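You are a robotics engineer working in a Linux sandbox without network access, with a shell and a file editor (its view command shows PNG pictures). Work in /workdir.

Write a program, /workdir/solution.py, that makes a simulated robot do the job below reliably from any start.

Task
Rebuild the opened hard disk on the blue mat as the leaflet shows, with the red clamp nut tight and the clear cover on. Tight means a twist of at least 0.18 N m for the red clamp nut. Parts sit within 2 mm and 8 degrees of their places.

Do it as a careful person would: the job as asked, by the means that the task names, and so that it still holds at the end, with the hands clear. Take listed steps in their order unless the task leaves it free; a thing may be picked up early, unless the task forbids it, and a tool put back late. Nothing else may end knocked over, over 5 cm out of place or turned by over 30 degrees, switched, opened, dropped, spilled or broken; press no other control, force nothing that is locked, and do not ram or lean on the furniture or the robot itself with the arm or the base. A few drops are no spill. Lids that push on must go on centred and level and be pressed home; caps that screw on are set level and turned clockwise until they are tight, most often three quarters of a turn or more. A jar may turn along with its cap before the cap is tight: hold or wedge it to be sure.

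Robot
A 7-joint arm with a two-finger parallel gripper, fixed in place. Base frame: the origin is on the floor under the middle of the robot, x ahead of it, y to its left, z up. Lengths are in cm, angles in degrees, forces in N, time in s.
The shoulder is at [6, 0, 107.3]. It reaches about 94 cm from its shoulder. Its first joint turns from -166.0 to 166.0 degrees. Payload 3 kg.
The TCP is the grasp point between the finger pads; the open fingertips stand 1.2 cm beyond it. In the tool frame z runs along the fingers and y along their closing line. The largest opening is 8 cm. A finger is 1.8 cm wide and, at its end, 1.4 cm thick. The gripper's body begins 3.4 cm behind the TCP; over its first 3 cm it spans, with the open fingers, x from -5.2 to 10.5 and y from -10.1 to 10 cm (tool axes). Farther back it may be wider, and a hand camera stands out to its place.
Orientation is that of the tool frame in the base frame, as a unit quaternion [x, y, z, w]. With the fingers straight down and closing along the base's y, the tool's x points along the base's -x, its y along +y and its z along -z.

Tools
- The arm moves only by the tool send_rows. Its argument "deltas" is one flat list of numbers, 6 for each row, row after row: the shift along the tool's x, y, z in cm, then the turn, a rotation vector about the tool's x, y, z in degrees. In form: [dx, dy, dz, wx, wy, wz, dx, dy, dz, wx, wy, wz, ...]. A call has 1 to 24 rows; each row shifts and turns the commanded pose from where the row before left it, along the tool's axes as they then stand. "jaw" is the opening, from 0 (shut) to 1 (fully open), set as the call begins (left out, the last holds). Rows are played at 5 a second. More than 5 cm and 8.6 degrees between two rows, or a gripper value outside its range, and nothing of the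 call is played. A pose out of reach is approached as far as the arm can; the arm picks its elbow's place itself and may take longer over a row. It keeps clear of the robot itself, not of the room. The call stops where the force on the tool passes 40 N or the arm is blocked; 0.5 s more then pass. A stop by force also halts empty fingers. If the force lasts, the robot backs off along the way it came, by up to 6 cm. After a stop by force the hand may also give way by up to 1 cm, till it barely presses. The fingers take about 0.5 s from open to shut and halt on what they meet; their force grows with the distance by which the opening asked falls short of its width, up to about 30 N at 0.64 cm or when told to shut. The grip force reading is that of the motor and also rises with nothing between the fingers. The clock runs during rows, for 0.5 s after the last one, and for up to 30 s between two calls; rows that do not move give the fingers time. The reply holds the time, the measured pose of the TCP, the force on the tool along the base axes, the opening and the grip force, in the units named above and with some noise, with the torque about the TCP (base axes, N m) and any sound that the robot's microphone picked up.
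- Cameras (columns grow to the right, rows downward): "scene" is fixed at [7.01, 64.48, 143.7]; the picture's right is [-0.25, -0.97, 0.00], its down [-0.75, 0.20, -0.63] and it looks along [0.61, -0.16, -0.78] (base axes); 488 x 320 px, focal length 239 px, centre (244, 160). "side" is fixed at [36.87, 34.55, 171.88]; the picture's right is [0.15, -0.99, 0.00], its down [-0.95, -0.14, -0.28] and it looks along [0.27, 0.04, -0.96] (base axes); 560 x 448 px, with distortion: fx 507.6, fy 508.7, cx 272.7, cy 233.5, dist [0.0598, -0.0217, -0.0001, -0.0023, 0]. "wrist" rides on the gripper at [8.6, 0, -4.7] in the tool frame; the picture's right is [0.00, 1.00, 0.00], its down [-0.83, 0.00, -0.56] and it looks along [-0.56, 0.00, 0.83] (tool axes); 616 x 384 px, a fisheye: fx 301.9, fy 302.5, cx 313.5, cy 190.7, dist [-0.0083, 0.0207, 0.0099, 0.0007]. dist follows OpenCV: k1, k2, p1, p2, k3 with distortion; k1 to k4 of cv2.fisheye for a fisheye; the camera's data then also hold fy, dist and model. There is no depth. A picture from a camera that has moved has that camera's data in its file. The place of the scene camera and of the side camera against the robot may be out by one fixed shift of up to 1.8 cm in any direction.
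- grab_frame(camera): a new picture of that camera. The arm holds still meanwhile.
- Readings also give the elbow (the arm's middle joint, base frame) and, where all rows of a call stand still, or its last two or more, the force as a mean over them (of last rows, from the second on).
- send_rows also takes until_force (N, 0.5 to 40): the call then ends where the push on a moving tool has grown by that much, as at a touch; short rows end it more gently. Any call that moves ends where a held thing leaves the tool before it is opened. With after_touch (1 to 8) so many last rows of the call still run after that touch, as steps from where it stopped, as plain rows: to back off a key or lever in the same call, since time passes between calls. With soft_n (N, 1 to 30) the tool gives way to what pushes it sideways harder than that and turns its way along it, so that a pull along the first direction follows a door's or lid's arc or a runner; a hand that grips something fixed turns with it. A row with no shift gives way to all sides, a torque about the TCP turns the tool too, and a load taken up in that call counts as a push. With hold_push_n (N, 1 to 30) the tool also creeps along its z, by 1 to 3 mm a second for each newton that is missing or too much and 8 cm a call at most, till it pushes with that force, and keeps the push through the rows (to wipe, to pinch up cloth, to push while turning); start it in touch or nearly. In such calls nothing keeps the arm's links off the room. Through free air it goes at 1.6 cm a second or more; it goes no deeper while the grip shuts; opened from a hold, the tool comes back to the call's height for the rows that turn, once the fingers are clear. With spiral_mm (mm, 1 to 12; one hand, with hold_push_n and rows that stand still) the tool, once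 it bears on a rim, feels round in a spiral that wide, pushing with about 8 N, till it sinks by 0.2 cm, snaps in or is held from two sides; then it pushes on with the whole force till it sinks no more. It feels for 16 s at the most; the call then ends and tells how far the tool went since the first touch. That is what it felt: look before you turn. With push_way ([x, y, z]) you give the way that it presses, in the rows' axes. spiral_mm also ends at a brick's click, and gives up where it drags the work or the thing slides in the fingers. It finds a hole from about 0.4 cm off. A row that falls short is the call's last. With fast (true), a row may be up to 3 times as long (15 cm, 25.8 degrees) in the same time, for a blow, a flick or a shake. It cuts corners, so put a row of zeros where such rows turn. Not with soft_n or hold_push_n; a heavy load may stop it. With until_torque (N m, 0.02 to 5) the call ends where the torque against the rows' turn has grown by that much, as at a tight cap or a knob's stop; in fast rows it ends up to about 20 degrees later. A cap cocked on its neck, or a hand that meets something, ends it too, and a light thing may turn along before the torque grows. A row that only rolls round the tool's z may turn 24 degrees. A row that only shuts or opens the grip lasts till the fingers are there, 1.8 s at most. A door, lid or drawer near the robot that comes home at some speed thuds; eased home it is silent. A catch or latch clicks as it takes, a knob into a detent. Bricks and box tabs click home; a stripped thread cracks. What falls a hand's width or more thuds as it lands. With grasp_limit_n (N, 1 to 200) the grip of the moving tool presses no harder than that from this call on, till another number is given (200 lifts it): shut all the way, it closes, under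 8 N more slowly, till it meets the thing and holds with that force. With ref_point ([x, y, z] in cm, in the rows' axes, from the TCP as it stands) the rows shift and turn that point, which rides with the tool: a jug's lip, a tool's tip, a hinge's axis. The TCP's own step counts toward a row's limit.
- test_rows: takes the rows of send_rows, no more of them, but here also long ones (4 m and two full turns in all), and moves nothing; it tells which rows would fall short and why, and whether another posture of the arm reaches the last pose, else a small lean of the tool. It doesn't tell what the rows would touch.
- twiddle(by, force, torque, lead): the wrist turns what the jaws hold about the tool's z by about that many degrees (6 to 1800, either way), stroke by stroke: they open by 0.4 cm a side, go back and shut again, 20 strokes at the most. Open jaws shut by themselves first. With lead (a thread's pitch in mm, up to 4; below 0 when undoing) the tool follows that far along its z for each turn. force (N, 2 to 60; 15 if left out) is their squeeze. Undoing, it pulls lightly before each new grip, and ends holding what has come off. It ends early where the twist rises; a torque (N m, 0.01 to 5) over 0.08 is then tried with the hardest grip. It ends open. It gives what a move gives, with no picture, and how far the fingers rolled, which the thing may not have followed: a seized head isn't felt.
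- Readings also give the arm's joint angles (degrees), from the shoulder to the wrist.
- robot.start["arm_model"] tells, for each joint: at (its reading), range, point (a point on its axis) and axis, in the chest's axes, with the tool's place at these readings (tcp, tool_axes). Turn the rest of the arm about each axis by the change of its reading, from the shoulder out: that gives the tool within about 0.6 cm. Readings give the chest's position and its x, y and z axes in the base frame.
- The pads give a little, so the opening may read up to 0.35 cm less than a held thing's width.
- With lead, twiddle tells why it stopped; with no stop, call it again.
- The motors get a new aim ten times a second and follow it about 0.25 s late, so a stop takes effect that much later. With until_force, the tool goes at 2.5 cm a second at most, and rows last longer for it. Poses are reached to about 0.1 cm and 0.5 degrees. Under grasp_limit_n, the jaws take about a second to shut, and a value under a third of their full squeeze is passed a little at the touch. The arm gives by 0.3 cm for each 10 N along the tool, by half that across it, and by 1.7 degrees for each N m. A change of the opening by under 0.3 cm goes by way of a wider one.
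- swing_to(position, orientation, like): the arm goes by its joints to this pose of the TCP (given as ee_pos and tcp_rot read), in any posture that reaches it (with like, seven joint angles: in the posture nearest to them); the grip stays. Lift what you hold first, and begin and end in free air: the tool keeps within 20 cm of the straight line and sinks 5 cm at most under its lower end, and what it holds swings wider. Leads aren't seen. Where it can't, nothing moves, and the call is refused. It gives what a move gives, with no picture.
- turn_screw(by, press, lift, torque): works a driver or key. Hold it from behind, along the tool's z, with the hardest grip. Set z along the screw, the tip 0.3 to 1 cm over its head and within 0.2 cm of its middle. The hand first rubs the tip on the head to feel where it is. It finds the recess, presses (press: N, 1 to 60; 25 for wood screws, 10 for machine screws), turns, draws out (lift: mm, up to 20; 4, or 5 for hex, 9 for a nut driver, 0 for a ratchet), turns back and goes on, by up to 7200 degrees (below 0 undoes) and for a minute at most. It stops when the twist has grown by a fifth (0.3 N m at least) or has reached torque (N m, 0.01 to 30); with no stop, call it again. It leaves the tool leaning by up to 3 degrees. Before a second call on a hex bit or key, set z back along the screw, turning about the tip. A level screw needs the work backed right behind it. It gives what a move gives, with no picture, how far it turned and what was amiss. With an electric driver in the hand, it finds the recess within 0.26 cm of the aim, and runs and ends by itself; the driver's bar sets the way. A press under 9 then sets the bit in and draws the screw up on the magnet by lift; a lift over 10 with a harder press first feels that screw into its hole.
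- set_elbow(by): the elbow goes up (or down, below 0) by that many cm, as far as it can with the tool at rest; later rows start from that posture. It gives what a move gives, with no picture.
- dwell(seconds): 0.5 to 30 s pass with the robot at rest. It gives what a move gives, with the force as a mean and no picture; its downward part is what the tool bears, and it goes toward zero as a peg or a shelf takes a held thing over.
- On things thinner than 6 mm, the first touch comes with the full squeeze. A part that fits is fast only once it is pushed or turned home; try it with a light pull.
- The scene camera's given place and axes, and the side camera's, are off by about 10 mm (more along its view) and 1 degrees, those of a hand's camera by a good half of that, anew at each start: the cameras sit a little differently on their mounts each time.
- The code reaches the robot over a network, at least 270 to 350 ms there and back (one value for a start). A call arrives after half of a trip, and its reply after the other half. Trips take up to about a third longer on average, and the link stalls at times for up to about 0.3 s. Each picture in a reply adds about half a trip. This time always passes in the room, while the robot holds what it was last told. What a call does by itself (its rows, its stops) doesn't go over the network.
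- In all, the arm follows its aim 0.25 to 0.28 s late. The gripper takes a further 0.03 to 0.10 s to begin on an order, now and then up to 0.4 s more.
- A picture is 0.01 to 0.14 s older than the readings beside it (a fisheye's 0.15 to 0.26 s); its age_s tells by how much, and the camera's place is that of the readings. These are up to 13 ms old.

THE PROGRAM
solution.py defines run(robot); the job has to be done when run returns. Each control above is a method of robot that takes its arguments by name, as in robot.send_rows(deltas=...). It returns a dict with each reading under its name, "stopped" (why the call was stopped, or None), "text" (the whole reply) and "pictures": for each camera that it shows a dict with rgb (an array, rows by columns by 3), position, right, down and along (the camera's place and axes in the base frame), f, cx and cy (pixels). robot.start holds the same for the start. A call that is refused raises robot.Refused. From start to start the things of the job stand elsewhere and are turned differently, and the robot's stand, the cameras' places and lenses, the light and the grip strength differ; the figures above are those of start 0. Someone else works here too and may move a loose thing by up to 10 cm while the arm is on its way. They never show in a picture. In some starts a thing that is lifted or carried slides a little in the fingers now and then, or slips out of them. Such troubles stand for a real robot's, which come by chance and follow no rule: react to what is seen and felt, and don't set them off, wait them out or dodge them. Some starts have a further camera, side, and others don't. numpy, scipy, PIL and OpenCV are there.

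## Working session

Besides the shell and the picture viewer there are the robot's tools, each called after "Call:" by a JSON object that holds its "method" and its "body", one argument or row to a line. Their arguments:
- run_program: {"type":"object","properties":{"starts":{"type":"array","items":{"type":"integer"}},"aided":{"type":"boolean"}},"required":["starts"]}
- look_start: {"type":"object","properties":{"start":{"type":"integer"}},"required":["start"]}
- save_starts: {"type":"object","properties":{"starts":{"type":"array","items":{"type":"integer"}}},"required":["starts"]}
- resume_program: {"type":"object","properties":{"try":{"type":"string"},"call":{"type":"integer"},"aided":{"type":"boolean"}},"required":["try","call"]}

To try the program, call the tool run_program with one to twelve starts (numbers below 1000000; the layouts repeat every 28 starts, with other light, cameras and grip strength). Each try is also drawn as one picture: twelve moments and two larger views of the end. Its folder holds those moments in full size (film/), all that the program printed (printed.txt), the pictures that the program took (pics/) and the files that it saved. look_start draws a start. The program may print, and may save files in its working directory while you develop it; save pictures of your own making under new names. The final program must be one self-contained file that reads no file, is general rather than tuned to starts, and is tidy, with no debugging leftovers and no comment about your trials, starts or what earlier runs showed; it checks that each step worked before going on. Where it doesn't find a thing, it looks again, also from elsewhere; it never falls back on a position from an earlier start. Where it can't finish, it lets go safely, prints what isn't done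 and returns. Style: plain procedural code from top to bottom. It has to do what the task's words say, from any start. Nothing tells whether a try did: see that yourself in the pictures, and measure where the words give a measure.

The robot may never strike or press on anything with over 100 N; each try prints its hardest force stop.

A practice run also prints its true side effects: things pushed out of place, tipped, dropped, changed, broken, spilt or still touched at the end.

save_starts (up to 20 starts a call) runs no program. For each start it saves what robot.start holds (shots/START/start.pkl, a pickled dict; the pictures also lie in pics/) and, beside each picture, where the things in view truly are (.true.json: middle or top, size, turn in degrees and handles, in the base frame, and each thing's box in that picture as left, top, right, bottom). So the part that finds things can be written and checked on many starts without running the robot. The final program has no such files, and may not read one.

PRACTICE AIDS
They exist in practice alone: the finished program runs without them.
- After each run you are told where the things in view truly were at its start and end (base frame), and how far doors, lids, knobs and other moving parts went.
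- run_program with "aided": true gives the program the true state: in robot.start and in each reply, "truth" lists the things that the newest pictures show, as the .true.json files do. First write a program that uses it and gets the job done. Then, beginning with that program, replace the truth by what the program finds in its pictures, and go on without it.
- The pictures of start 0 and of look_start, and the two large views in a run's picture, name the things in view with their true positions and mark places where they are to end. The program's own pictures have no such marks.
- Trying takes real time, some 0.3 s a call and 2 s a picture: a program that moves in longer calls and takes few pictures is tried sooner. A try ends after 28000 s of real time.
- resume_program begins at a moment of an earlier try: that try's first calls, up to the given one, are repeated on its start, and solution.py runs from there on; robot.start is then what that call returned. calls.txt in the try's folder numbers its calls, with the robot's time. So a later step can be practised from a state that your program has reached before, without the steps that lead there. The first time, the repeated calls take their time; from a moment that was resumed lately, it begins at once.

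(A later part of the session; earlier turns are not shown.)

```bash
cd /workdir; cat src/c_see.py src/d_move.py
```

```text
# ---------- Fitting a model to pictures ----------

def in_sight(points, view):
    """Which points are in the picture and hidden neither by the fingers nor by the spindle."""
    shown = sample(view["clear"], project(view, points)) > 0.9
    if "spindle" in STATE:
        to_top, ray = STATE["spindle"] - points, view["at"] - points
        nearest = (to_top * ray)[:, :2].sum(1) / (ray * ray)[:, :2].sum(1)
        along = np.clip(nearest, 0, np.maximum(to_top[:, 2], 0) / np.abs(ray[:, 2]))
        shown &= (along == 0) | (np.linalg.norm((to_top - along[:, None] * ray)[:, :2], axis=1) > 0.93)
    return shown


def visible_edges(edges, p, R, view):
    """The edges of the silhouette, and the markings that face the camera."""
    to_camera = unit((view["at"] - p) @ R - edges[:, 0])
    first, second = (edges[:, 2] * to_camera).sum(1), (edges[:, 3] * to_camera).sum(1)
    edges = edges[np.where(edges[:, 3].any(1), (first > 0) != (second > 0), first > 0.4)]
    return edges[in_sight(p + edges[:, 0] @ R.T, view)]


def edge_hits(edges, p, R, view, reach):
    """For each edge the best colour step within reach pixels: its place, the way across, its weight and distance."""
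    points = p + edges[:, 0] @ R.T
    uv = project(view, points)
    normal = unit(project(view, points + 0.01 * edges[:, 1] @ R.T) - uv)[:, ::-1] * (1, -1)
    normal *= np.sign(((project(view, points + 0.01 * edges[:, 4] @ R.T) - uv) * normal).sum(1))[:, None]
    steps = np.arange(-round(2 * reach) - 2, round(2 * reach) + 3) / 2
    profile = sample(view["rgb"], uv[:, None] + steps[:, None] * normal[:, None], cv2.INTER_CUBIC)
    change = profile[:, 2:] - profile[:, :-2]
    strength = np.where(edges[:, 5].any(1)[:, None], (change * edges[:, 5, None]).sum(2), np.linalg.norm(change, axis=2))
    left, middle, right = strength[:, :-2], strength[:, 1:-1], strength[:, 2:]
    steps = steps[2:-2]
    peaks = np.sqrt(np.maximum(middle, 0)) * (middle >= left) * (middle >= right) * np.exp(-0.7 * (steps / reach) ** 2)
    best = np.arange(len(uv)), peaks.argmax(1)
    offset = steps[best[1]] + 0.25 * (left - right)[best] / np.minimum((left - 2 * middle + right)[best], -1e-6)
    weight = np.where(peaks[best] > 0, np.clip((middle[best] - 2) / 10, 0, 1), 0)
    return uv + np.clip(offset, -reach, reach)[:, None] * normal, normal, weight, np.abs(offset)


def upper_zones(model, R):
    return model["zones"][model["zones"][:, 3:6] @ R[2] > 0.55]


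def colour_match(model, p, R, views):
    """The share of the model's upper zones that show their colour."""
    zones = upper_zones(model, R)
    points = p + zones[:, :3] @ R.T
    total, count = 0.0, 1e-6
    for view in views:
        shown = in_sight(points, view) & (zones[:, 3:6] @ ((view["at"] - p) @ R) > 0)
        total += sample(view["colours"], project(view, points))[shown, zones[shown, 6].astype(int)].sum()
        count += shown.sum()
    return total / count / 255


def fit(model, p, R, views, slack, reaches, axes=np.eye(3)):
    """Move a model until its edges meet those of the pictures, in one round for each reach.

    slack is how far it may shift along and turn about the axes; six more numbers free the camera's mount as well.
    The result's support is the share of its edges that were met, its surplus their lead over the missed ones.
    """
    slack = np.array(slack, float)
    x = np.zeros(len(slack))

    def placed(x):
        change = x * slack
        seen = [mounted(view, view["error"] + change[6:]) for view in views] if len(x) > 6 else views
        return p + axes @ change[:3], turned(axes @ change[3:6]) @ R, seen

    def misfit(x, hits, scale):
        p1, R1, seen = placed(x)
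        error = np.concatenate([w * ((project(view, p1 + points @ R1.T) - uv) * normal).sum(1)
                                for view, (points, uv, normal, w, _) in zip(seen, hits)])
        return np.r_[np.sign(error) * scale * np.sqrt(np.log1p((error / scale) ** 2)), x]

    for reach in reaches:
        p1, R1, seen = placed(x)
        shown = [visible_edges(model["edges"], p1, R1, view) for view in seen]
        hits = [(edges[:, 0], *edge_hits(edges, p1, R1, view, reach)) for edges, view in zip(shown, seen)]
        x = least_squares(misfit, x, args=(hits, reach / 3), method="lm", xtol=1e-4, ftol=1e-4).x
    support = np.concatenate([w * (offset < 0.8) for _, _, _, w, offset in hits])
    p1, R1, seen = placed(x)
    return dict(model=model, p=p1, R=R1, change=x * slack, support=support.sum() / (len(support) + 3),
                surplus=(support - 0.4).sum(), colour=colour_match(model, p1, R1, seen))


def quality(thing):
    return thing["support"] * thing["colour"]


def merit(thing):
    return thing["surplus"] * thing["colour"]


# ---------- Searching pictures for a model ----------

def evidence(views, centre, yaw, width, depth, heights, cell):
    """A space of cells with the colours and the directions of lines that the views show at each."""
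    grid = plane(centre, yaw, width, depth, cell)
    channels = np.zeros((LINES + 8, len(heights)) + grid.shape[:2], np.int16)
    directions = np.float32([255 * heading(a)[:2] for a in range(0, 360, 45)]).T
    for level, z in enumerate(heights):
        grid[..., 2] = z
        layer = np.zeros(grid.shape[:2] + (LINES + 2,), np.float32)
        total = np.full(grid.shape[:2], 1e-9, np.float32)
        for view in views:
            uv = project(view, grid)
            ray = view["at"] - grid
            weight = np.float32(sample(view["clear"], uv) * (ray[..., 2] / (ray * ray).sum(2)) ** 2)
            if weight.any():
                light = cv2.GaussianBlur(np.log(sample(view["rgb"], uv) + 20), (0, 0), 0.8)
                gx, gy = cv2.Sobel(light, -1, 1, 0, scale=0.125), cv2.Sobel(light, -1, 0, 1, scale=0.125)
                xx, xy, yy = (gx * gx).sum(2), (gx * gy).sum(2), (gy * gy).sum(2)
                layer[..., :LINES] += sample(view["colours"], uv) * weight[..., None]
                layer[..., LINES:] += np.dstack([yy - xx, -2 * xy]) * (weight / (xx + yy + 0.004))[..., None]
                total += weight
        channels[:, level] = np.moveaxis(np.dstack([layer[..., :LINES], layer[..., LINES:] @ directions]), -1, 0) / total
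    return dict(channels=channels, grid=grid, yaw=yaw, heights=heights, cell=cell)


def lowest(model, R):
    return (model["hull"] @ R[2]).min()


def footing(model, R):
    """The way from a part's origin to the point under its middle that is level with its lowest point."""
    return np.r_[R[:2, 2] * model["height"] / 2, lowest(model, R)]


def cues(model, R):
    """Groups of lines and colours that a model shows from above: their points, their channels and the group's share."""
    edges, zones = model["edges"], upper_zones(model, R)
    edges = edges[((edges[:, 2:4] @ R[2]).max(1) > 0.55) & (np.abs(edges[:, 1] @ R[2]) < 0.7)]
    lines = LINES + np.round(bearing(R @ edges[:, 1].T) / 22.5) % 8
    if min(len(edges), len(zones)) < 4:
        return
    families = 2 * (edges[:, 0, 2] > 2.5) + (np.abs(edges[:, 1, 0]) > 0.7)
    for points, kinds, groups in ((edges[:, 0], lines, families), (zones[:, :3], zones[:, 6], zones[:, 6])):
        for group in set(groups):
            members, share = np.flatnonzero(groups == group), 1 / len(set(groups))
            members = members[np.linspace(0, len(members) - 1, min(len(members), int(60 * share))).astype(int)]
            yield points[members] @ R.T - footing(model, R), kinds[members], share


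def mean_of_windows(channels, corners, size):
    """The mean of equal blocks of cells, each given by its channel and its corner."""
    total = np.zeros(size, np.int16)
    for kind, *corner in corners.astype(int).tolist():
        window = channels[kind][tuple(slice(max(i, 0), max(i + n, 0)) for i, n in zip(corner, size))]
        total[tuple(slice(max(-i, 0), max(-i, 0) + n) for i, n in zip(corner, window.shape))] += window
    return np.maximum(total, 0) / np.float32(255 * len(corners))


def search(model, space, turns, levels, count, trim=0.0):
    """The best few poses of a model, among these turns, with its foot between two levels and trim inside the space."""
    heights, cell = space["heights"], space["cell"]
    pitch, trim = (heights[1] - heights[0], cell, cell), int(trim / cell)
    first, last = np.searchsorted(heights, levels)
    grid = space["grid"][trim:-trim or None, trim:-trim or None, :2]
    size = (last - first,) + grid.shape[:2]
    best, which = np.full(size, -1, np.float32), np.zeros(size, np.int16)
    for index, R in enumerate(turns):
        groups = list(cues(model, turned(-space["yaw"] * UP) @ R))
        score = np.full(size, bool(groups), np.float32)
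        for points, kinds, share in groups:
            corners = np.c_[kinds, np.round(points[:, ::-1] / pitch) + (first, trim, trim)]
            score *= mean_of_windows(space["channels"], corners, size) ** share
        which[score > best] = index
        np.maximum(best, score, out=best)
    found = []
    for _ in range(count):
        z, y, x = np.unravel_index(best.argmax(), size)
        R = turns[which[z, y, x]]
        p = np.r_[grid[y, x], heights[first + z]] - footing(model, R)
        found.append(dict(model=model, p=p, R=R, score=float(best[z, y, x])))
        best[:, np.linalg.norm(grid - grid[y, x], axis=2) < model["radius"]] = -1
    return found


# ---------- Moving the arm ----------

def block(xs, ys, zs):
    return np.stack(np.meshgrid(xs, ys, zs), -1).reshape(-1, 3)


# Points on the gripper's body and its camera, in the tool frame.
BODY = np.vstack([block(np.linspace(-2.2, 2.2, 5), np.linspace(-10.2, 10.2, 21), [-3.4]),
                  block([-3.2, 3.2], [-10.2, 0, 10.2], [-7, -10]),
                  block(np.linspace(7, 10.6, 4), np.linspace(-2, 2, 5), [-3.4]),
                  block([-5.3, -4], np.linspace(-3, 3, 5), [-4.2]),
                  block([-6, 6], [-6, 6], [-14, -24])])
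TRAVEL_HEIGHT = 5.0  # of the hand and its load over the mat, which clears the tallest part


def fingers(narrow, wide):
    """Points in the room that the fingers sweep between two openings."""
    points = [block(np.linspace(-0.9, 0.9, 7), np.linspace(narrow / 2, wide / 2 + thickness, 7), [z])
              for z, thickness in ((1.2, 1.4), (0.4, 1.6), (-0.4, 1.9), (-1.4, 2.2), (-2.4, 2.5))]
    return np.vstack(points + [half * (1, -1, 1) for half in points])


def on_mat(points):
    """Points in the mat's frame: x along its length, y toward the leaflet behind it."""
    return (points - STATE["mat"]["p"]) @ STATE["mat"]["R"]


def leaflet_gap(points):
    """How far the points stay in front of the leaflet."""
    local = on_mat(points)
    return (STATE["mat"]["size"][1] / 2 + 3.0 + 0.25 * local[..., 2] - local[..., 1]).min(-1)


def note(reply):
    STATE["reply"] = reply
    STATE["p"] = np.array(reply["ee_pos"], float) + STATE["bias"]
    STATE["R"] = Rotation.from_quat(reply["tcp_rot"]).as_matrix()
    return reply


def as_numbers(p, R):
    """A waypoint: position, yaw and lean."""
    return np.r_[p, np.hstack(yaw_and_lean(p, R))]


def between(a, b, step):
    count = int(max(np.linalg.norm(b[:3] - a[:3]) / step, np.linalg.norm(b[3:] - a[3:]) / 7.8)) + 1
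    return list(np.linspace(a, b, count + 1)[1:])


def follow(robot, path, step=4.5, still=0, **options):
    """Send the rows for a list of waypoints and tell whether the tool arrived."""
    p, R = STATE["aim"]
    last, rows = as_numbers(p, R), []
    for waypoint in path:
        for q in between(last, waypoint, step):
            R1 = attitude(q[3], q[4:])
            rows.append(np.r_[R.T @ (q[:3] - p), Rotation.from_matrix(R.T @ R1).as_rotvec(degrees=True)])
            p, R = q[:3], R1
        last = waypoint
    rows += [np.zeros(6)] * still
    for i in range(0, len(rows), 24):
        reply = note(robot.send_rows(deltas=np.concatenate(rows[i:i + 24]).tolist(), **options))
        if reply["stopped"]:
            break
    arrived = not reply["stopped"] and np.linalg.norm(STATE["p"] - p) < 0.6 and np.linalg.norm(STATE["R"] - R) < 0.08
    STATE["aim"] = (p, R) if arrived and "soft_n" not in options else (STATE["p"], STATE["R"])
    return arrived


def move(robot, p, R=None, **options):
    return follow(robot, [as_numbers(p, STATE["aim"][1] if R is None else R)], **options)


def rise(robot, height, step=0.5, **options):
    return move(robot, STATE["aim"][0] + height * UP, step=step, **options)


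def settle(robot, p, R, tolerance):
    """Correct the commanded pose until the measured one is the one wanted."""
    for _ in range(4):
        shift, turn = p - STATE["p"], Rotation.from_matrix(R @ STATE["R"].T).as_rotvec(degrees=True)
        if np.linalg.norm(shift * (1, 1, 0.6)) < tolerance and np.linalg.norm(turn) < 0.7:
            break
        if not move(robot, STATE["aim"][0] + shift * (0.5, 0.5, 0.8), turned(0.5 * turn) @ STATE["aim"][1], until_force=8):
            break


def set_jaw(robot, opening):
    note(robot.send_rows(deltas=[0.0] * 6 * 4, jaw=opening / 8))
    if STATE["reply"]["finger_gap"] < opening - 0.15:
        log("slow jaw", opening, STATE["reply"]["finger_gap"])
        note(robot.dwell(seconds=1))


def glide(robot, p, R, load, **options):
    """Go to a pose over the things on the mat, in front of the leaflet and within reach."""
    body = np.vstack([BODY, fingers(0, 8), load])
    start, goal = as_numbers(*STATE["aim"]), as_numbers(p, R)
    path = []
    for q in [start] + between(start, goal, 2.5 if len(load) else 3.5):
        q, R1 = q.copy(), attitude(q[3], q[4:])
        q[2] = max(q[2], STATE["mat"]["p"][2] + TRAVEL_HEIGHT - (body @ R1[2]).min())
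        if path:
            q[:3] += min(leaflet_gap(q[:3] + body @ R1.T) - 0.3, 0) * STATE["mat"]["R"][:, 1]
            while np.linalg.norm(q[:2]) > 60 and np.linalg.norm(wrist_offset(q[:3], R1)) > 71:
                q[:2] -= 0.3 * unit(q[:2] - SHOULDER[:2])
        path.append(q)
    path = [q for q in path + [goal] if np.abs(q - start).max() > 1e-3]
    path = [q for q, before in zip(path, [start] + path) if np.abs(q - before).max() > 1e-3]
    return follow(robot, path, still=2, **options)


def change_posture(robot, yaw, load):
    """Bring the arm back to its elbow-up posture, in free air over the mat's front."""
    mat = STATE["mat"]
    spot = mat["p"] + mat["R"] @ (0, 4 - mat["size"][1] / 2, 24)
    if not move(robot, np.r_[STATE["p"][:2], max(STATE["p"][2], spot[2] - 8)]) and STATE["reply"]["stopped"]:
        return
    glide(robot, spot, attitude(as_numbers(*STATE["aim"])[3]), load)
    turn = bearing(spot - SHOULDER)
    roll = np.clip(turn - yaw, -180, 90)
    orientation = Rotation.from_matrix(attitude(turn - roll)).as_quat().tolist()
    try:
        note(robot.swing_to(position=spot.tolist(), orientation=orientation, like=[turn, 15, 0, 115, 0, 50, roll]))
    except robot.Refused:
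        note(robot.dwell(seconds=0.5))
    STATE["aim"] = STATE["p"], STATE["R"]
    log("swung", STATE["reply"]["joint angles"])


def travel(robot, p, R, load=np.zeros((0, 3)), **options):
    """Glide to a pose, with a change of posture if the forearm is twisted or the arm keeps falling short."""
    for attempt in range(3):
        if attempt == 2 or (attempt == 0 and abs(STATE["reply"]["joint angles"][4]) > 110 and tilt_of(-R) < 45):
            change_posture(robot, as_numbers(p, R)[3], load)
        if glide(robot, p, R, load, **options):
            return True
        log("short", STATE["p"] - p, STATE["reply"]["joint angles"])
        if STATE["reply"]["stopped"]:
            break
    return False


# ---------- Looking ----------

def snap(robot):
    raw = robot.grab_frame(camera="wrist")["pictures"]["wrist"]
    return develop(raw, STATE["p"], STATE["R"], STATE["reply"]["finger_gap"])


def snap_hand(robot):
    """Take a picture and read the tool's pose, more finely than the readings give it, from the camera's place."""
    view = snap(robot)
    (at, axes), (offset, turn) = view["given"], STATE["mount"]
    STATE["R"] = axes @ turn.T
    STATE["p"] = at - STATE["R"] @ offset
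    return view


def look(robot, target, count, distance=13.5, pitch=0.0, earlier=(), apart=32):
    """Take some views of a point, from directions well apart from each other and from the earlier views."""
    local = MOUNT + distance * np.array([-0.438, 0, 0.899])
    outward = unit((target - SHOULDER)[:2])
    body = np.vstack([BODY, fingers(8, 8)])
    options = []
    for yaw in range(0, 360, 15):
        for lean in range(0, 41, 5):
            R = attitude(yaw, lean * outward + pitch * heading(yaw)[:2])
            p = target - R @ local
            p[2] = max(p[2], STATE["mat"]["p"][2] + TRAVEL_HEIGHT - (body @ R[2]).min())
            if reachable(p, R) and leaflet_gap(p + body @ R.T) > 0.5:
                options.append((p, R, unit(p + R @ MOUNT - target), lean))
                break
    views = []
    while options and len(views) < count:
        rays = [unit(view["at"] - target) for view in views + list(earlier)]
        yaw = as_numbers(*STATE["aim"])[3]
        costs = [lean / 3 + abs(np.degrees(np.arccos(ray[2])) - 2.3 * max(pitch, 0)) / 3 + abs(as_numbers(p, R)[3] - yaw) / 12
                 - min([apart] + [np.degrees(np.linalg.norm(ray - other)) for other in rays]) for p, R, ray, lean in options]
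        p, R, _, _ = options.pop(int(np.argmin(costs)))
        travel(robot, p, R, jaw=1)
        views.append(snap(robot))
    return views


def survey(robot, shift=0.0):
    """Take six views that cover the mat and its margins."""
    mat, views = STATE["mat"], []
    for u, v in ((-21, -17), (-21, 1), (0, 1), (21, 1), (21, -17), (0, -17)):
        camera = mat["p"] + mat["R"] @ (u + shift, v + shift, 24)
        outward = unit((camera - SHOULDER)[:2])
        attitudes = [attitude(mat["yaw"] + 90, lean * outward - 12 * heading(mat["yaw"] + 90)[:2]) for lean in (0, 7, 14)]
        poses = [(camera - back * np.r_[outward, 0.3] - R @ MOUNT, R) for back in range(0, 30, 2) for R in attitudes]
        travel(robot, *next((pose for pose in poses if reachable(*pose)), poses[-1]), jaw=1)
        views.append(snap(robot))
    return views


# ---------- Finding the mat and the drive ----------

def find_mat(views, z):
    """The largest blue rectangle on the bench, or None."""
    grid = plane([45, 10, z], 0, 170, 210, 0.5)
    votes = np.any([is_blue(sample(view["rgb"], project(view, grid))) for view in views], 0).astype(np.uint8)
    votes = binary_fill_holes(cv2.morphologyEx(votes, cv2.MORPH_CLOSE, np.ones((5, 5))))
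    votes = cv2.morphologyEx(votes.astype(np.uint8), cv2.MORPH_OPEN, np.ones((9, 9)))
    count, labels, stats, _ = cv2.connectedComponentsWithStats(votes)
    if count < 2 or stats[1:, 4].max() < 1500:
        return None
    (x, y), size, yaw = cv2.minAreaRect(grid[labels == 1 + stats[1:, 4].argmax()][:, :2].astype(np.float32))
    centre = np.array([x, y, z])
    yaw += 90 * (size[0] < size[1])
    yaw += 180 * (heading(yaw + 90) @ (centre - SHOULDER) < 0)
    return dict(p=centre, R=turned(yaw * UP), yaw=yaw, size=(max(size), min(size)))


def find_boards(views):
    """A map of the mat with the distance to the nearest large thing that covers it."""
    mat = STATE["mat"]
    grid = plane(mat["p"] + 0.3 * UP, mat["yaw"], 80, 56, 0.2)
    covered = ~np.any([is_blue(sample(view["rgb"], project(view, grid))) for view in views], 0)
    covered &= (np.abs(on_mat(grid)[..., :2]) < np.array(mat["size"]) / 2 + 1).all(-1)
    boards = covered.astype(np.uint8)
    for operation, size in ((cv2.MORPH_OPEN, 5), (cv2.MORPH_CLOSE, 13), (cv2.MORPH_OPEN, 19)):
        boards = cv2.morphologyEx(boards, operation, cv2.getStructuringElement(cv2.MORPH_ELLIPSE, (size, size)))
    return 0.2 * cv2.distanceTransform(1 - cv2.dilate(boards, np.ones((3, 3))), cv2.DIST_L2, 5)


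def find_drive(views):
    mat = STATE["mat"]
    space = evidence(views, mat["p"], mat["yaw"], 56, 40, mat["p"][2] + np.arange(-3, 6.1, 0.6), 0.3)
    return search(DRIVE, space, [turned(a * UP) for a in range(0, 360, 3)], mat["p"][2] + np.array([-3.1, 3.1]), 1)[0]


def solve_camera(drive, views, distant):
    """Fit the drive's pose and the error of the camera's mount together; None if the pictures do not bear it out."""
    corners = np.c_[rectangle(12, 8), np.ones(4)]
    yaw, pairs = bearing(drive["R"][:, 0]), []
    for view in views:
        space = evidence([view], drive["p"], yaw, 25, 20, drive["p"][2] + np.arange(-2.8, 6.1, 0.35), 0.16)
        seen = search(DRIVE, space, [drive["R"]], drive["p"][2] + np.array([-2.9, 2.9]), 1)[0]
        seen = fit(DRIVE, seen["p"], seen["R"], [view], [1, 1, 1, 1, 1, 2], (9, 6, 4, 2.5, 1.5))
        if seen["support"] > 0.4:
            pairs.append((view, project(view, seen["p"] + corners @ seen["R"].T)))
    if len(pairs) < 5:
        return None

    def misfit(x):
        points = x[:3] + corners @ turned(x[3] * UP).T
        return np.concatenate([(project(mounted(view, x[4:]), points) - uv).ravel() for view, uv in pairs] + [x[4:]])

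    x = least_squares(misfit, np.r_[drive["p"], yaw, np.zeros(6)], loss="soft_l1").x
    drive = fit(DRIVE, x[:3], turned(x[3] * UP), [mounted(view, x[4:]) for view in views + distant],
                [1, 1, 1, 0.001, 0.001, 2, 1, 1, 1, 1, 1, 1], (6, 4, 2.5, 1.5, 1.5))
    return dict(drive, error=x[4:] + drive["change"][6:]) if drive["support"] > 0.55 else None


def calibrate(robot, views):
    """Look at the drive from all round, calibrate the camera and the readings on it; return it and the views."""
    drive = find_drive(views)
    close = look(robot, drive["p"] + UP, 4, 13)
    close += look(robot, drive["p"] + UP, 4, 17, -20, close)
    drive = solve_camera(drive, close, views)
    if drive is None:
        return None, views
    views = views + close
    rows = np.vstack([np.c_[np.eye(3), view["tool"][1]] for view in views])
    errors = np.concatenate([view["given"][0] - view["tool"][0] - view["tool"][1] @ MOUNT for view in views])
    STATE["bias"], offset = np.split(np.linalg.lstsq(rows, errors, rcond=None)[0], 2)
    turn = Rotation.from_matrix([view["tool"][1].T @ view["given"][1] for view in close]).mean().as_matrix()
    STATE["mount"] = MOUNT + offset, turn
    STATE["camera error"] = drive["error"]
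    STATE["aim"] = STATE["aim"][0] + STATE["bias"], STATE["aim"][1]
    note(STATE["reply"])
    return drive, [mounted(view, drive["error"]) for view in views]
```

```bash
cd /workdir; cat src/e_find.py
```

```text
# ---------- The room that things take ----------

def middle_of(thing):
    return thing["p"] + thing["R"][:, 2] * thing["model"]["height"] / 2


def outline_of(thing):
    return thing["p"] + thing["model"]["hull"] @ thing["R"].T


def over_drive(points, extent):
    return (np.abs((points - STATE["drive"]["p"]) @ STATE["drive"]["R"][:, :2]) < extent).all(1)


def is_in_drive(thing):
    return over_drive(outline_of(thing), (7.5, 5.3)).any()


def surroundings(thing):
    return [STATE["drive"]] + STATE["fitted"] + [other for other in STATE["loose"] if other is not thing]


def board_distance(points):
    cells = np.clip(np.round((on_mat(points)[:, :2] + (40, 28)) / 0.2).astype(int), 0, (400, 280))
    return STATE["boards"][cells[:, 1], cells[:, 0]]


def clearance(beside, over):
    """One measure for the room beside and over a lump; room over it counts for more."""
    outside = np.hypot(np.maximum(beside, 0), 2.5 * np.maximum(over, 0))
    return np.where(outside > 0, outside, np.maximum(beside, 2.5 * over))


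def gaps(points, things):
    """The clearance of each point from the mat, the boards and these things; below 0 inside them."""
    height = points[:, 2] - STATE["mat"]["p"][2]
    gap = np.minimum(2.5 * height, clearance(board_distance(points), height - 0.6))
    for thing in things:
        model, local = thing["model"], (points - thing["p"]) @ thing["R"]
        near = (np.linalg.norm(local[:, :2], axis=1) < model["radius"] + 0.5) & (local[:, 2] < model["height"] + 0.5)
        if near.any():
            x, y, z = np.moveaxis(local[near, None] - model["lumps"][:, :3], -1, 0)
            length, width, half_height, radius, yaw = model["lumps"][:, 3:].T
            cos, sin = np.cos(np.radians(yaw)), np.sin(np.radians(yaw))
            u, v = np.abs(x * cos + y * sin) - length + radius, np.abs(y * cos - x * sin) - width + radius
            beside = np.hypot(np.maximum(u, 0), np.maximum(v, 0)) + np.minimum(np.maximum(u, v), 0) - radius
            over = (z if thing["R"][2, 2] > 0.7 else np.abs(z)) - half_height
            gap[near] = np.minimum(gap[near], clearance(beside, over).min(1))
    return gap


# ---------- Finding the parts ----------

def posed(thing, R):
    """The thing turned about its middle."""
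    return dict(thing, p=middle_of(thing) - R[:, 2] * thing["model"]["height"] / 2, R=R)


def refine(guess, views):
    """Fit a part near its guessed pose; it is taken to lie level unless the pictures show it leaning."""
    model = guess["model"]
    spin = 4 if model["period"] else 0.001
    free = fit(model, guess["p"], guess["R"], views, [0.3, 0.3, 0.3, 6, 6, spin], (6, 4, 2.5, 1.5, 1.5))
    flat = posed(free, levelled(free["R"]))
    flat = fit(model, flat["p"], flat["R"], views, [0.3, 0.3, 0.3, 0.001, 0.001, spin], (4, 2.5, 1.5))
    slight = tilt_of(flat["R"] @ free["R"].T) < min(4, 10 / model["radius"])
    if not slight and flat["support"] < free["support"] - 0.06:
        return free
    return dict(flat, p=flat["p"] + np.clip(-on_mat(outline_of(flat))[:, 2].min(), 0, 0.2) * UP)


def measure(guess, views, thorough=False, span=1.2):
    """The best fit within span of a guess, among the poses near it and their look-alikes."""
    model, ground = guess["model"], STATE["mat"]["p"][2]
    foot = max(guess["p"][2] + lowest(model, guess["R"]) - ground, 0)
    size = 2 * (np.hypot(model["radius"], model["height"]) + span)
    top = foot + 1.2 + np.ptp(model["hull"] @ guess["R"][2]) + min(model["radius"] / 2, 1.6)
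    space = evidence(views, middle_of(guess), 0, size, size, ground + np.arange(-0.4, top, 0.2), 0.12)
    levels = ground + np.array([max(foot - 1, -0.3), foot + 1])

    def best_of(turns):
        return refine(search(model, space, turns, levels, 1, size / 2 - span)[0], views)

    spins = np.arange(-3, 4) * min(6, 18 / model["radius"]) if model["period"] else [0]
    slopes = leans(np.array([10, 20]) * min(1, 3.5 / model["radius"]), 8)
    turns = [slope @ turned(a * UP) @ guess["R"] for a in spins for slope in slopes]
    things = [best_of(turns)] + [best_of([R @ twin for R in turns]) for twin in model["twins"]]
    if thorough and max(map(quality, things)) < 0.6:
        things.append(best_of([turned(a * UP) @ levelled(guess["R"]) for a in spins]))
        best = max(things, key=merit)
        things += [refine(posed(dict(best, p=best["p"] + lift * UP), slope @ levelled(best["R"])), views)
                   for slope in leans([13 * min(1, 3.5 / model["radius"])], 6) for lift in (0, 0.5, -0.5)]
    return max(things, key=merit)


def is_sure(thing, margin=1.0):
    """Whether a fit is good, and neither hangs in the air beside the mat nor is sunk in the drive."""
    middle, foot = middle_of(thing), on_mat(outline_of(thing))[:, 2].min()
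    afloat = foot > 0.4 and (np.abs(on_mat(middle)[:2]) > np.array(STATE["mat"]["size"]) / 2).any()
    sunken = gaps(outline_of(thing) + 0.15 * UP, [STATE["drive"]]).min() < -0.4
    return quality(thing) > margin * thing["model"]["doubt"] and not afloat and not sunken


def is_new(thing, known):
    """Whether a thing lies beside or over every known one of its kind."""
    return all(np.linalg.norm((middle_of(thing) - middle_of(other))[:2]) > 0.5 * thing["model"]["radius"]
               or middle_of(thing)[2] - middle_of(other)[2] > 0.3 for other in known if other["model"] is thing["model"])


def admit(model, things, known, margin):
    """Add the best sure things to the known ones and tell whether all of this kind are known now."""
    for thing in sorted(things, key=merit, reverse=True):
        if sum(other["model"] is model for other in known) < model["count"] and is_sure(thing, margin) and is_new(thing, known):
            known.append(thing)
    return sum(other["model"] is model for other in known) >= model["count"]


def orientations(model):
    """The turns to search in, the likeliest first: upright, then leaning or upside down, then on a side."""
    yaws = [turned(yaw * UP) for yaw in np.arange(0, model["period"] or 1, min(12, 35 / model["radius"]))]
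    fallen = [yaw @ rest for yaw in yaws for rest in model["rests"]]
    return filter(None, [yaws, [R for R in fallen if abs(R[2, 2]) > 0.6], [R for R in fallen if abs(R[2, 2]) <= 0.6]])


def spot_parts(views, near=None):
    """Renew the list of loose parts: confirm the known ones and search the mat, and round near, for the others."""
    mat = STATE["mat"]
    regions = [(mat["p"], mat["yaw"], 72, 46)] + [(near, mat["yaw"], 26, 26)] * (near is not None)
    spaces = [evidence(views, *region, mat["p"][2] + np.arange(-0.3, 4.7, 0.3), 0.2) for region in regions]
    known = STATE["fitted"] + [thing for thing in (refine(old, views) for old in STATE["loose"]) if is_sure(thing)]
    for model in PARTS:
        things = []
        for turns in orientations(model):
            if admit(model, things, known, 1.4):
                break
            for space in spaces:
                guesses = search(model, space, turns, mat["p"][2] + np.array([-0.1, 3.7]), model["count"] + 4)
                least = max(0.1, 0.6 * guesses[model["count"] - 1]["score"])
                things += [measure(guess, views) for guess in guesses if guess["score"] > least]
        admit(model, things, known, 1.0)
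    STATE["loose"] = known[len(STATE["fitted"]):]
```

```bash
cd /workdir; cat src/f_plan.py
```

```text
# ---------- Planning grips ----------

PITCHES = (0, 5, -5, 10, -10, 15, -15, 20, -20, 25, -25, 32, 38, 44)  # of the tool about its closing line
GAPS_LEFT = (0.0, 0.15, 0.3, 0.45)  # how far over its place a part may be let go where the fingers have no room
GRAZE = 100  # the cost of a pose in which the fingers may brush something


def strain(p, R, finger_points, things):
    """The cost of a tool pose: infinite if it is out of reach or the hand has no room, else how awkward it is."""
    if not reachable(p, R, 71.4):
        return np.inf
    body = p + BODY @ R.T - 0.3 * UP
    local = on_mat(body)
    among_pegs = (local[:, 2] < 2.4) & (board_distance(body) < 1) & ~over_drive(body, (10.5, 8))
    if leaflet_gap(body) < 0 or among_pegs.any():
        return np.inf
    room = gaps(np.vstack([body, p + finger_points @ R.T]), things)
    if room[:len(body)].min() < 0.04 or room.min() < -0.4:
        return np.inf
    overhang = np.abs(local[local[:, 2] < 8, 0]).max(initial=0) - STATE["mat"]["size"][0] / 2 - 3
    stretch = np.linalg.norm(wrist_offset(p, R)) - 70.3
    yaw, lean = yaw_and_lean(p, R)
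    roll, twist = abs(yaw - bearing(p - SHOULDER) - 45), np.linalg.norm(lean) - lean @ unit((p - SHOULDER)[:2])
    repeats = sum(np.exp(-np.linalg.norm(p - p1) / 2 - (1 - abs(R[:, 1] @ R1[:, 1])) * 12) for p1, R1 in STATE["failed"])
    comfort = max(overhang, 0) / 2 + 8 * max(stretch, 0) + roll / 300 + max(roll - 135, 0) / 15 + twist / 40 + 3 * repeats
    return comfort + 3 * max(1 - room.min() / 0.3, 0) + GRAZE * (room.min() < 0.04)


def alike(thing):
    """The poses that the part's symmetry makes the same as this one."""
    return [dict(thing, R=thing["R"] @ turned(a * UP)) for a in np.arange(0, 360, thing["model"]["period"] or 3.75)]


def tool_for(thing, grip):
    return thing["p"] + thing["R"] @ grip["p"], thing["R"] @ grip["R"]


def best_way(poses, grip, things, gaps_left=(0.0,)):
    """The cheapest way to hold a part with this grip at one of these poses."""
    best = dict(cost=np.inf)
    for play in (0.9, 0.55):
        opening = min(grip["width"] + play, 8)
        finger_points = fingers(grip["width"], opening)
        for left in gaps_left:
            least = 6 * left + 10 * max(left - 0.45, 0) + (0.9 - play) / 2
            for pose in poses if least + 0.3 < best["cost"] else []:
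                p, R = tool_for(pose, grip)
                cost = least + strain(p + left * UP, R, finger_points, things)
                if cost < best["cost"]:
                    best = dict(cost=cost, pose=pose, left=left, opening=opening)
    return best


def grips(thing, kinds, shifts=(0.0,)):
    """The grips of these kinds whose closing line is level as the thing lies, the cheapest first."""
    down, options = -levelled(thing["R"])[2], []
    for rank, (point, axis, width, depths) in enumerate(kinds):
        if abs(axis @ down) < 0.1:
            sides = (1, -1) if thing["model"]["period"] == 360 else (1,)
            for side, pitch, shift, (choice, depth) in product(sides, PITCHES, shifts, enumerate(depths)):
                R = np.c_[np.cross(side * axis, down), side * axis, down] @ turned([0, pitch, 0])
                cost = abs(pitch) / 6 + choice + rank / 20 + 4 * abs(shift)
                options.append(dict(cost=cost, p=point + R @ (shift, 0, depth - 1.2), R=R, width=width, shallow=depth < 0.08))
    return sorted(options, key=lambda grip: grip["cost"])


def plan_fitting(thing, seat):
    """The cheapest plan that takes a part straight to its seat, or None."""
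    things, best = surroundings(thing), dict(cost=GRAZE)
    for grip in grips(thing, thing["model"]["grips"]) if tilt_of(thing["R"]) < 45 else []:
        if grip["cost"] < best["cost"]:
            pick = best_way(alike(thing), grip, things)
            if grip["cost"] + pick["cost"] < best["cost"]:
                place = best_way(alike(seat), grip, things, GAPS_LEFT + (0.6, 0.75) * (seat["depth"] > 1.5))
                cost = grip["cost"] + pick["cost"] + place["cost"]
                if cost < best["cost"]:
                    best = dict(cost=cost, grip=grip, pick=pick, place=place)
    return best if "grip" in best else None


def free_spots(thing, count):
    """Some spots on the bare mat, with room round them and in easy reach."""
    mat = STATE["mat"]
    spots = plane(mat["p"], mat["yaw"], *mat["size"], 1.0).reshape(-1, 3)
    room = np.minimum(board_distance(spots), (np.array(mat["size"]) / 2 - np.abs(on_mat(spots)[:, :2])).min(1))
    for other in surroundings(thing)[1:]:
        room = np.minimum(room, np.linalg.norm((spots - other["p"])[:, :2], axis=1) - other["model"]["radius"])
    reach = np.linalg.norm((spots - SHOULDER)[:, :2], axis=1)
    appeal = np.minimum(room, 9) - np.maximum(np.abs(reach - 58) - 10, 0) / 2 - np.maximum(on_mat(spots)[:, 1] - 4, 0) / 2
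    appeal -= np.linalg.norm(spots - STATE["drive"]["p"], axis=1) / 30
    appeal[room < min(thing["model"]["radius"] + 0.5, 6)] = -np.inf
    chosen = []
    while len(chosen) < count and appeal.max() > -np.inf:
        chosen.append(spots[appeal.argmax()])
        appeal[np.linalg.norm(spots - chosen[-1], axis=1) < 5] = -np.inf
    return chosen


def resting_poses(model, R, spots):
    """The poses, at every yaw, from which a part held in this orientation comes to rest on one of the spots."""
    landing = model["hull"].mean(0) - 0.8 * model["radius"] * UP * (tilt_of(R @ levelled(R).T) > 5)
    return [dict(model=model, p=spot - np.r_[(R1 @ landing)[:2], lowest(model, R1)], R=R1, depth=0.0)
            for spot in spots for R1 in (turned(a * UP) @ R for a in range(0, 360, 15))]


def handlings(thing, tumble):
    """Each cost, grip and orientation for setting a part down; to tumble is to tip it toward upright on the way."""
    model, rest, options = thing["model"], levelled(thing["R"]), []
    angles = np.outer((1, -1), model["tumbles"] if rest[2, 2] < -0.5 else (70, 64)).ravel() if tumble else [0]
    for grip in grips(thing, model["grips"] + model["spare"], (0, 0.5, -0.5)):
        for angle in angles:
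            R = turned(angle * rest @ grip["R"][:, 1]) @ rest
            drop = lowest(model, R) + 0.4 - ((grip["p"] + BODY @ grip["R"].T) @ R[2]).min()
            if drop < 1 and R[2, 2] > rest[2, 2] + 0.3 * tumble - 0.01:
                options.append((grip["cost"] / (1 + 2 * tumble) + 6 * max(drop, 0) - abs(angle) / 4, grip, R))
    return sorted(options, key=lambda option: option[0])


def plan_moving(thing, tumble):
    """The cheapest plan that takes a part to a free spot on the mat, or None."""
    model, things, best = thing["model"], surroundings(thing), dict(cost=GRAZE / 2 if tumble else np.inf)
    spots = free_spots(thing, 12 if tumble else 3)
    poses = resting_poses(model, levelled(thing["R"]), spots)
    poses = [pose for pose in poses
             if gaps(pose["p"] + model["edges"][:, 0] @ pose["R"].T + 0.3 * UP, things).min() > 0.3] or poses
    if not tumble and tilt_of(thing["R"]) > 45:
        later = [grip for _, grip, _ in handlings(thing, True)[:40]]
        poses = [pose for pose in poses if any(best_way(alike(pose), grip, things)["cost"] < 1.5 for grip in later)] or poses
    for cost, grip, R in handlings(thing, tumble):
        pick = best_way(alike(thing), grip, things) if cost + 1 < best["cost"] else None
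        if pick and cost + pick["cost"] + 1 < best["cost"]:
            place = best_way(resting_poses(model, R, spots) if tumble else poses, grip, things, GAPS_LEFT + (0.7, 1.0))
            cost += pick["cost"] + place["cost"] - 6 * place.get("left", 0) * tumble
            if tumble:
                place["opening"] = min(grip["width"] + 2.5, 8)
            if cost < best["cost"]:
                best = dict(cost=cost, grip=grip, pick=pick, place=place)
    return best if "grip" in best else None


def find_obstacle(thing):
    """A loose neighbour without which the part could be picked up, or None."""
    loose = STATE["loose"]
    for other in sorted(loose, key=lambda other: np.linalg.norm(other["p"] - thing["p"]))[1:4]:
        STATE["loose"] = [kept for kept in loose if kept is not other]
        freed = plan_moving(thing, False)
        STATE["loose"] = loose
        if freed:
            return other
    return None
```

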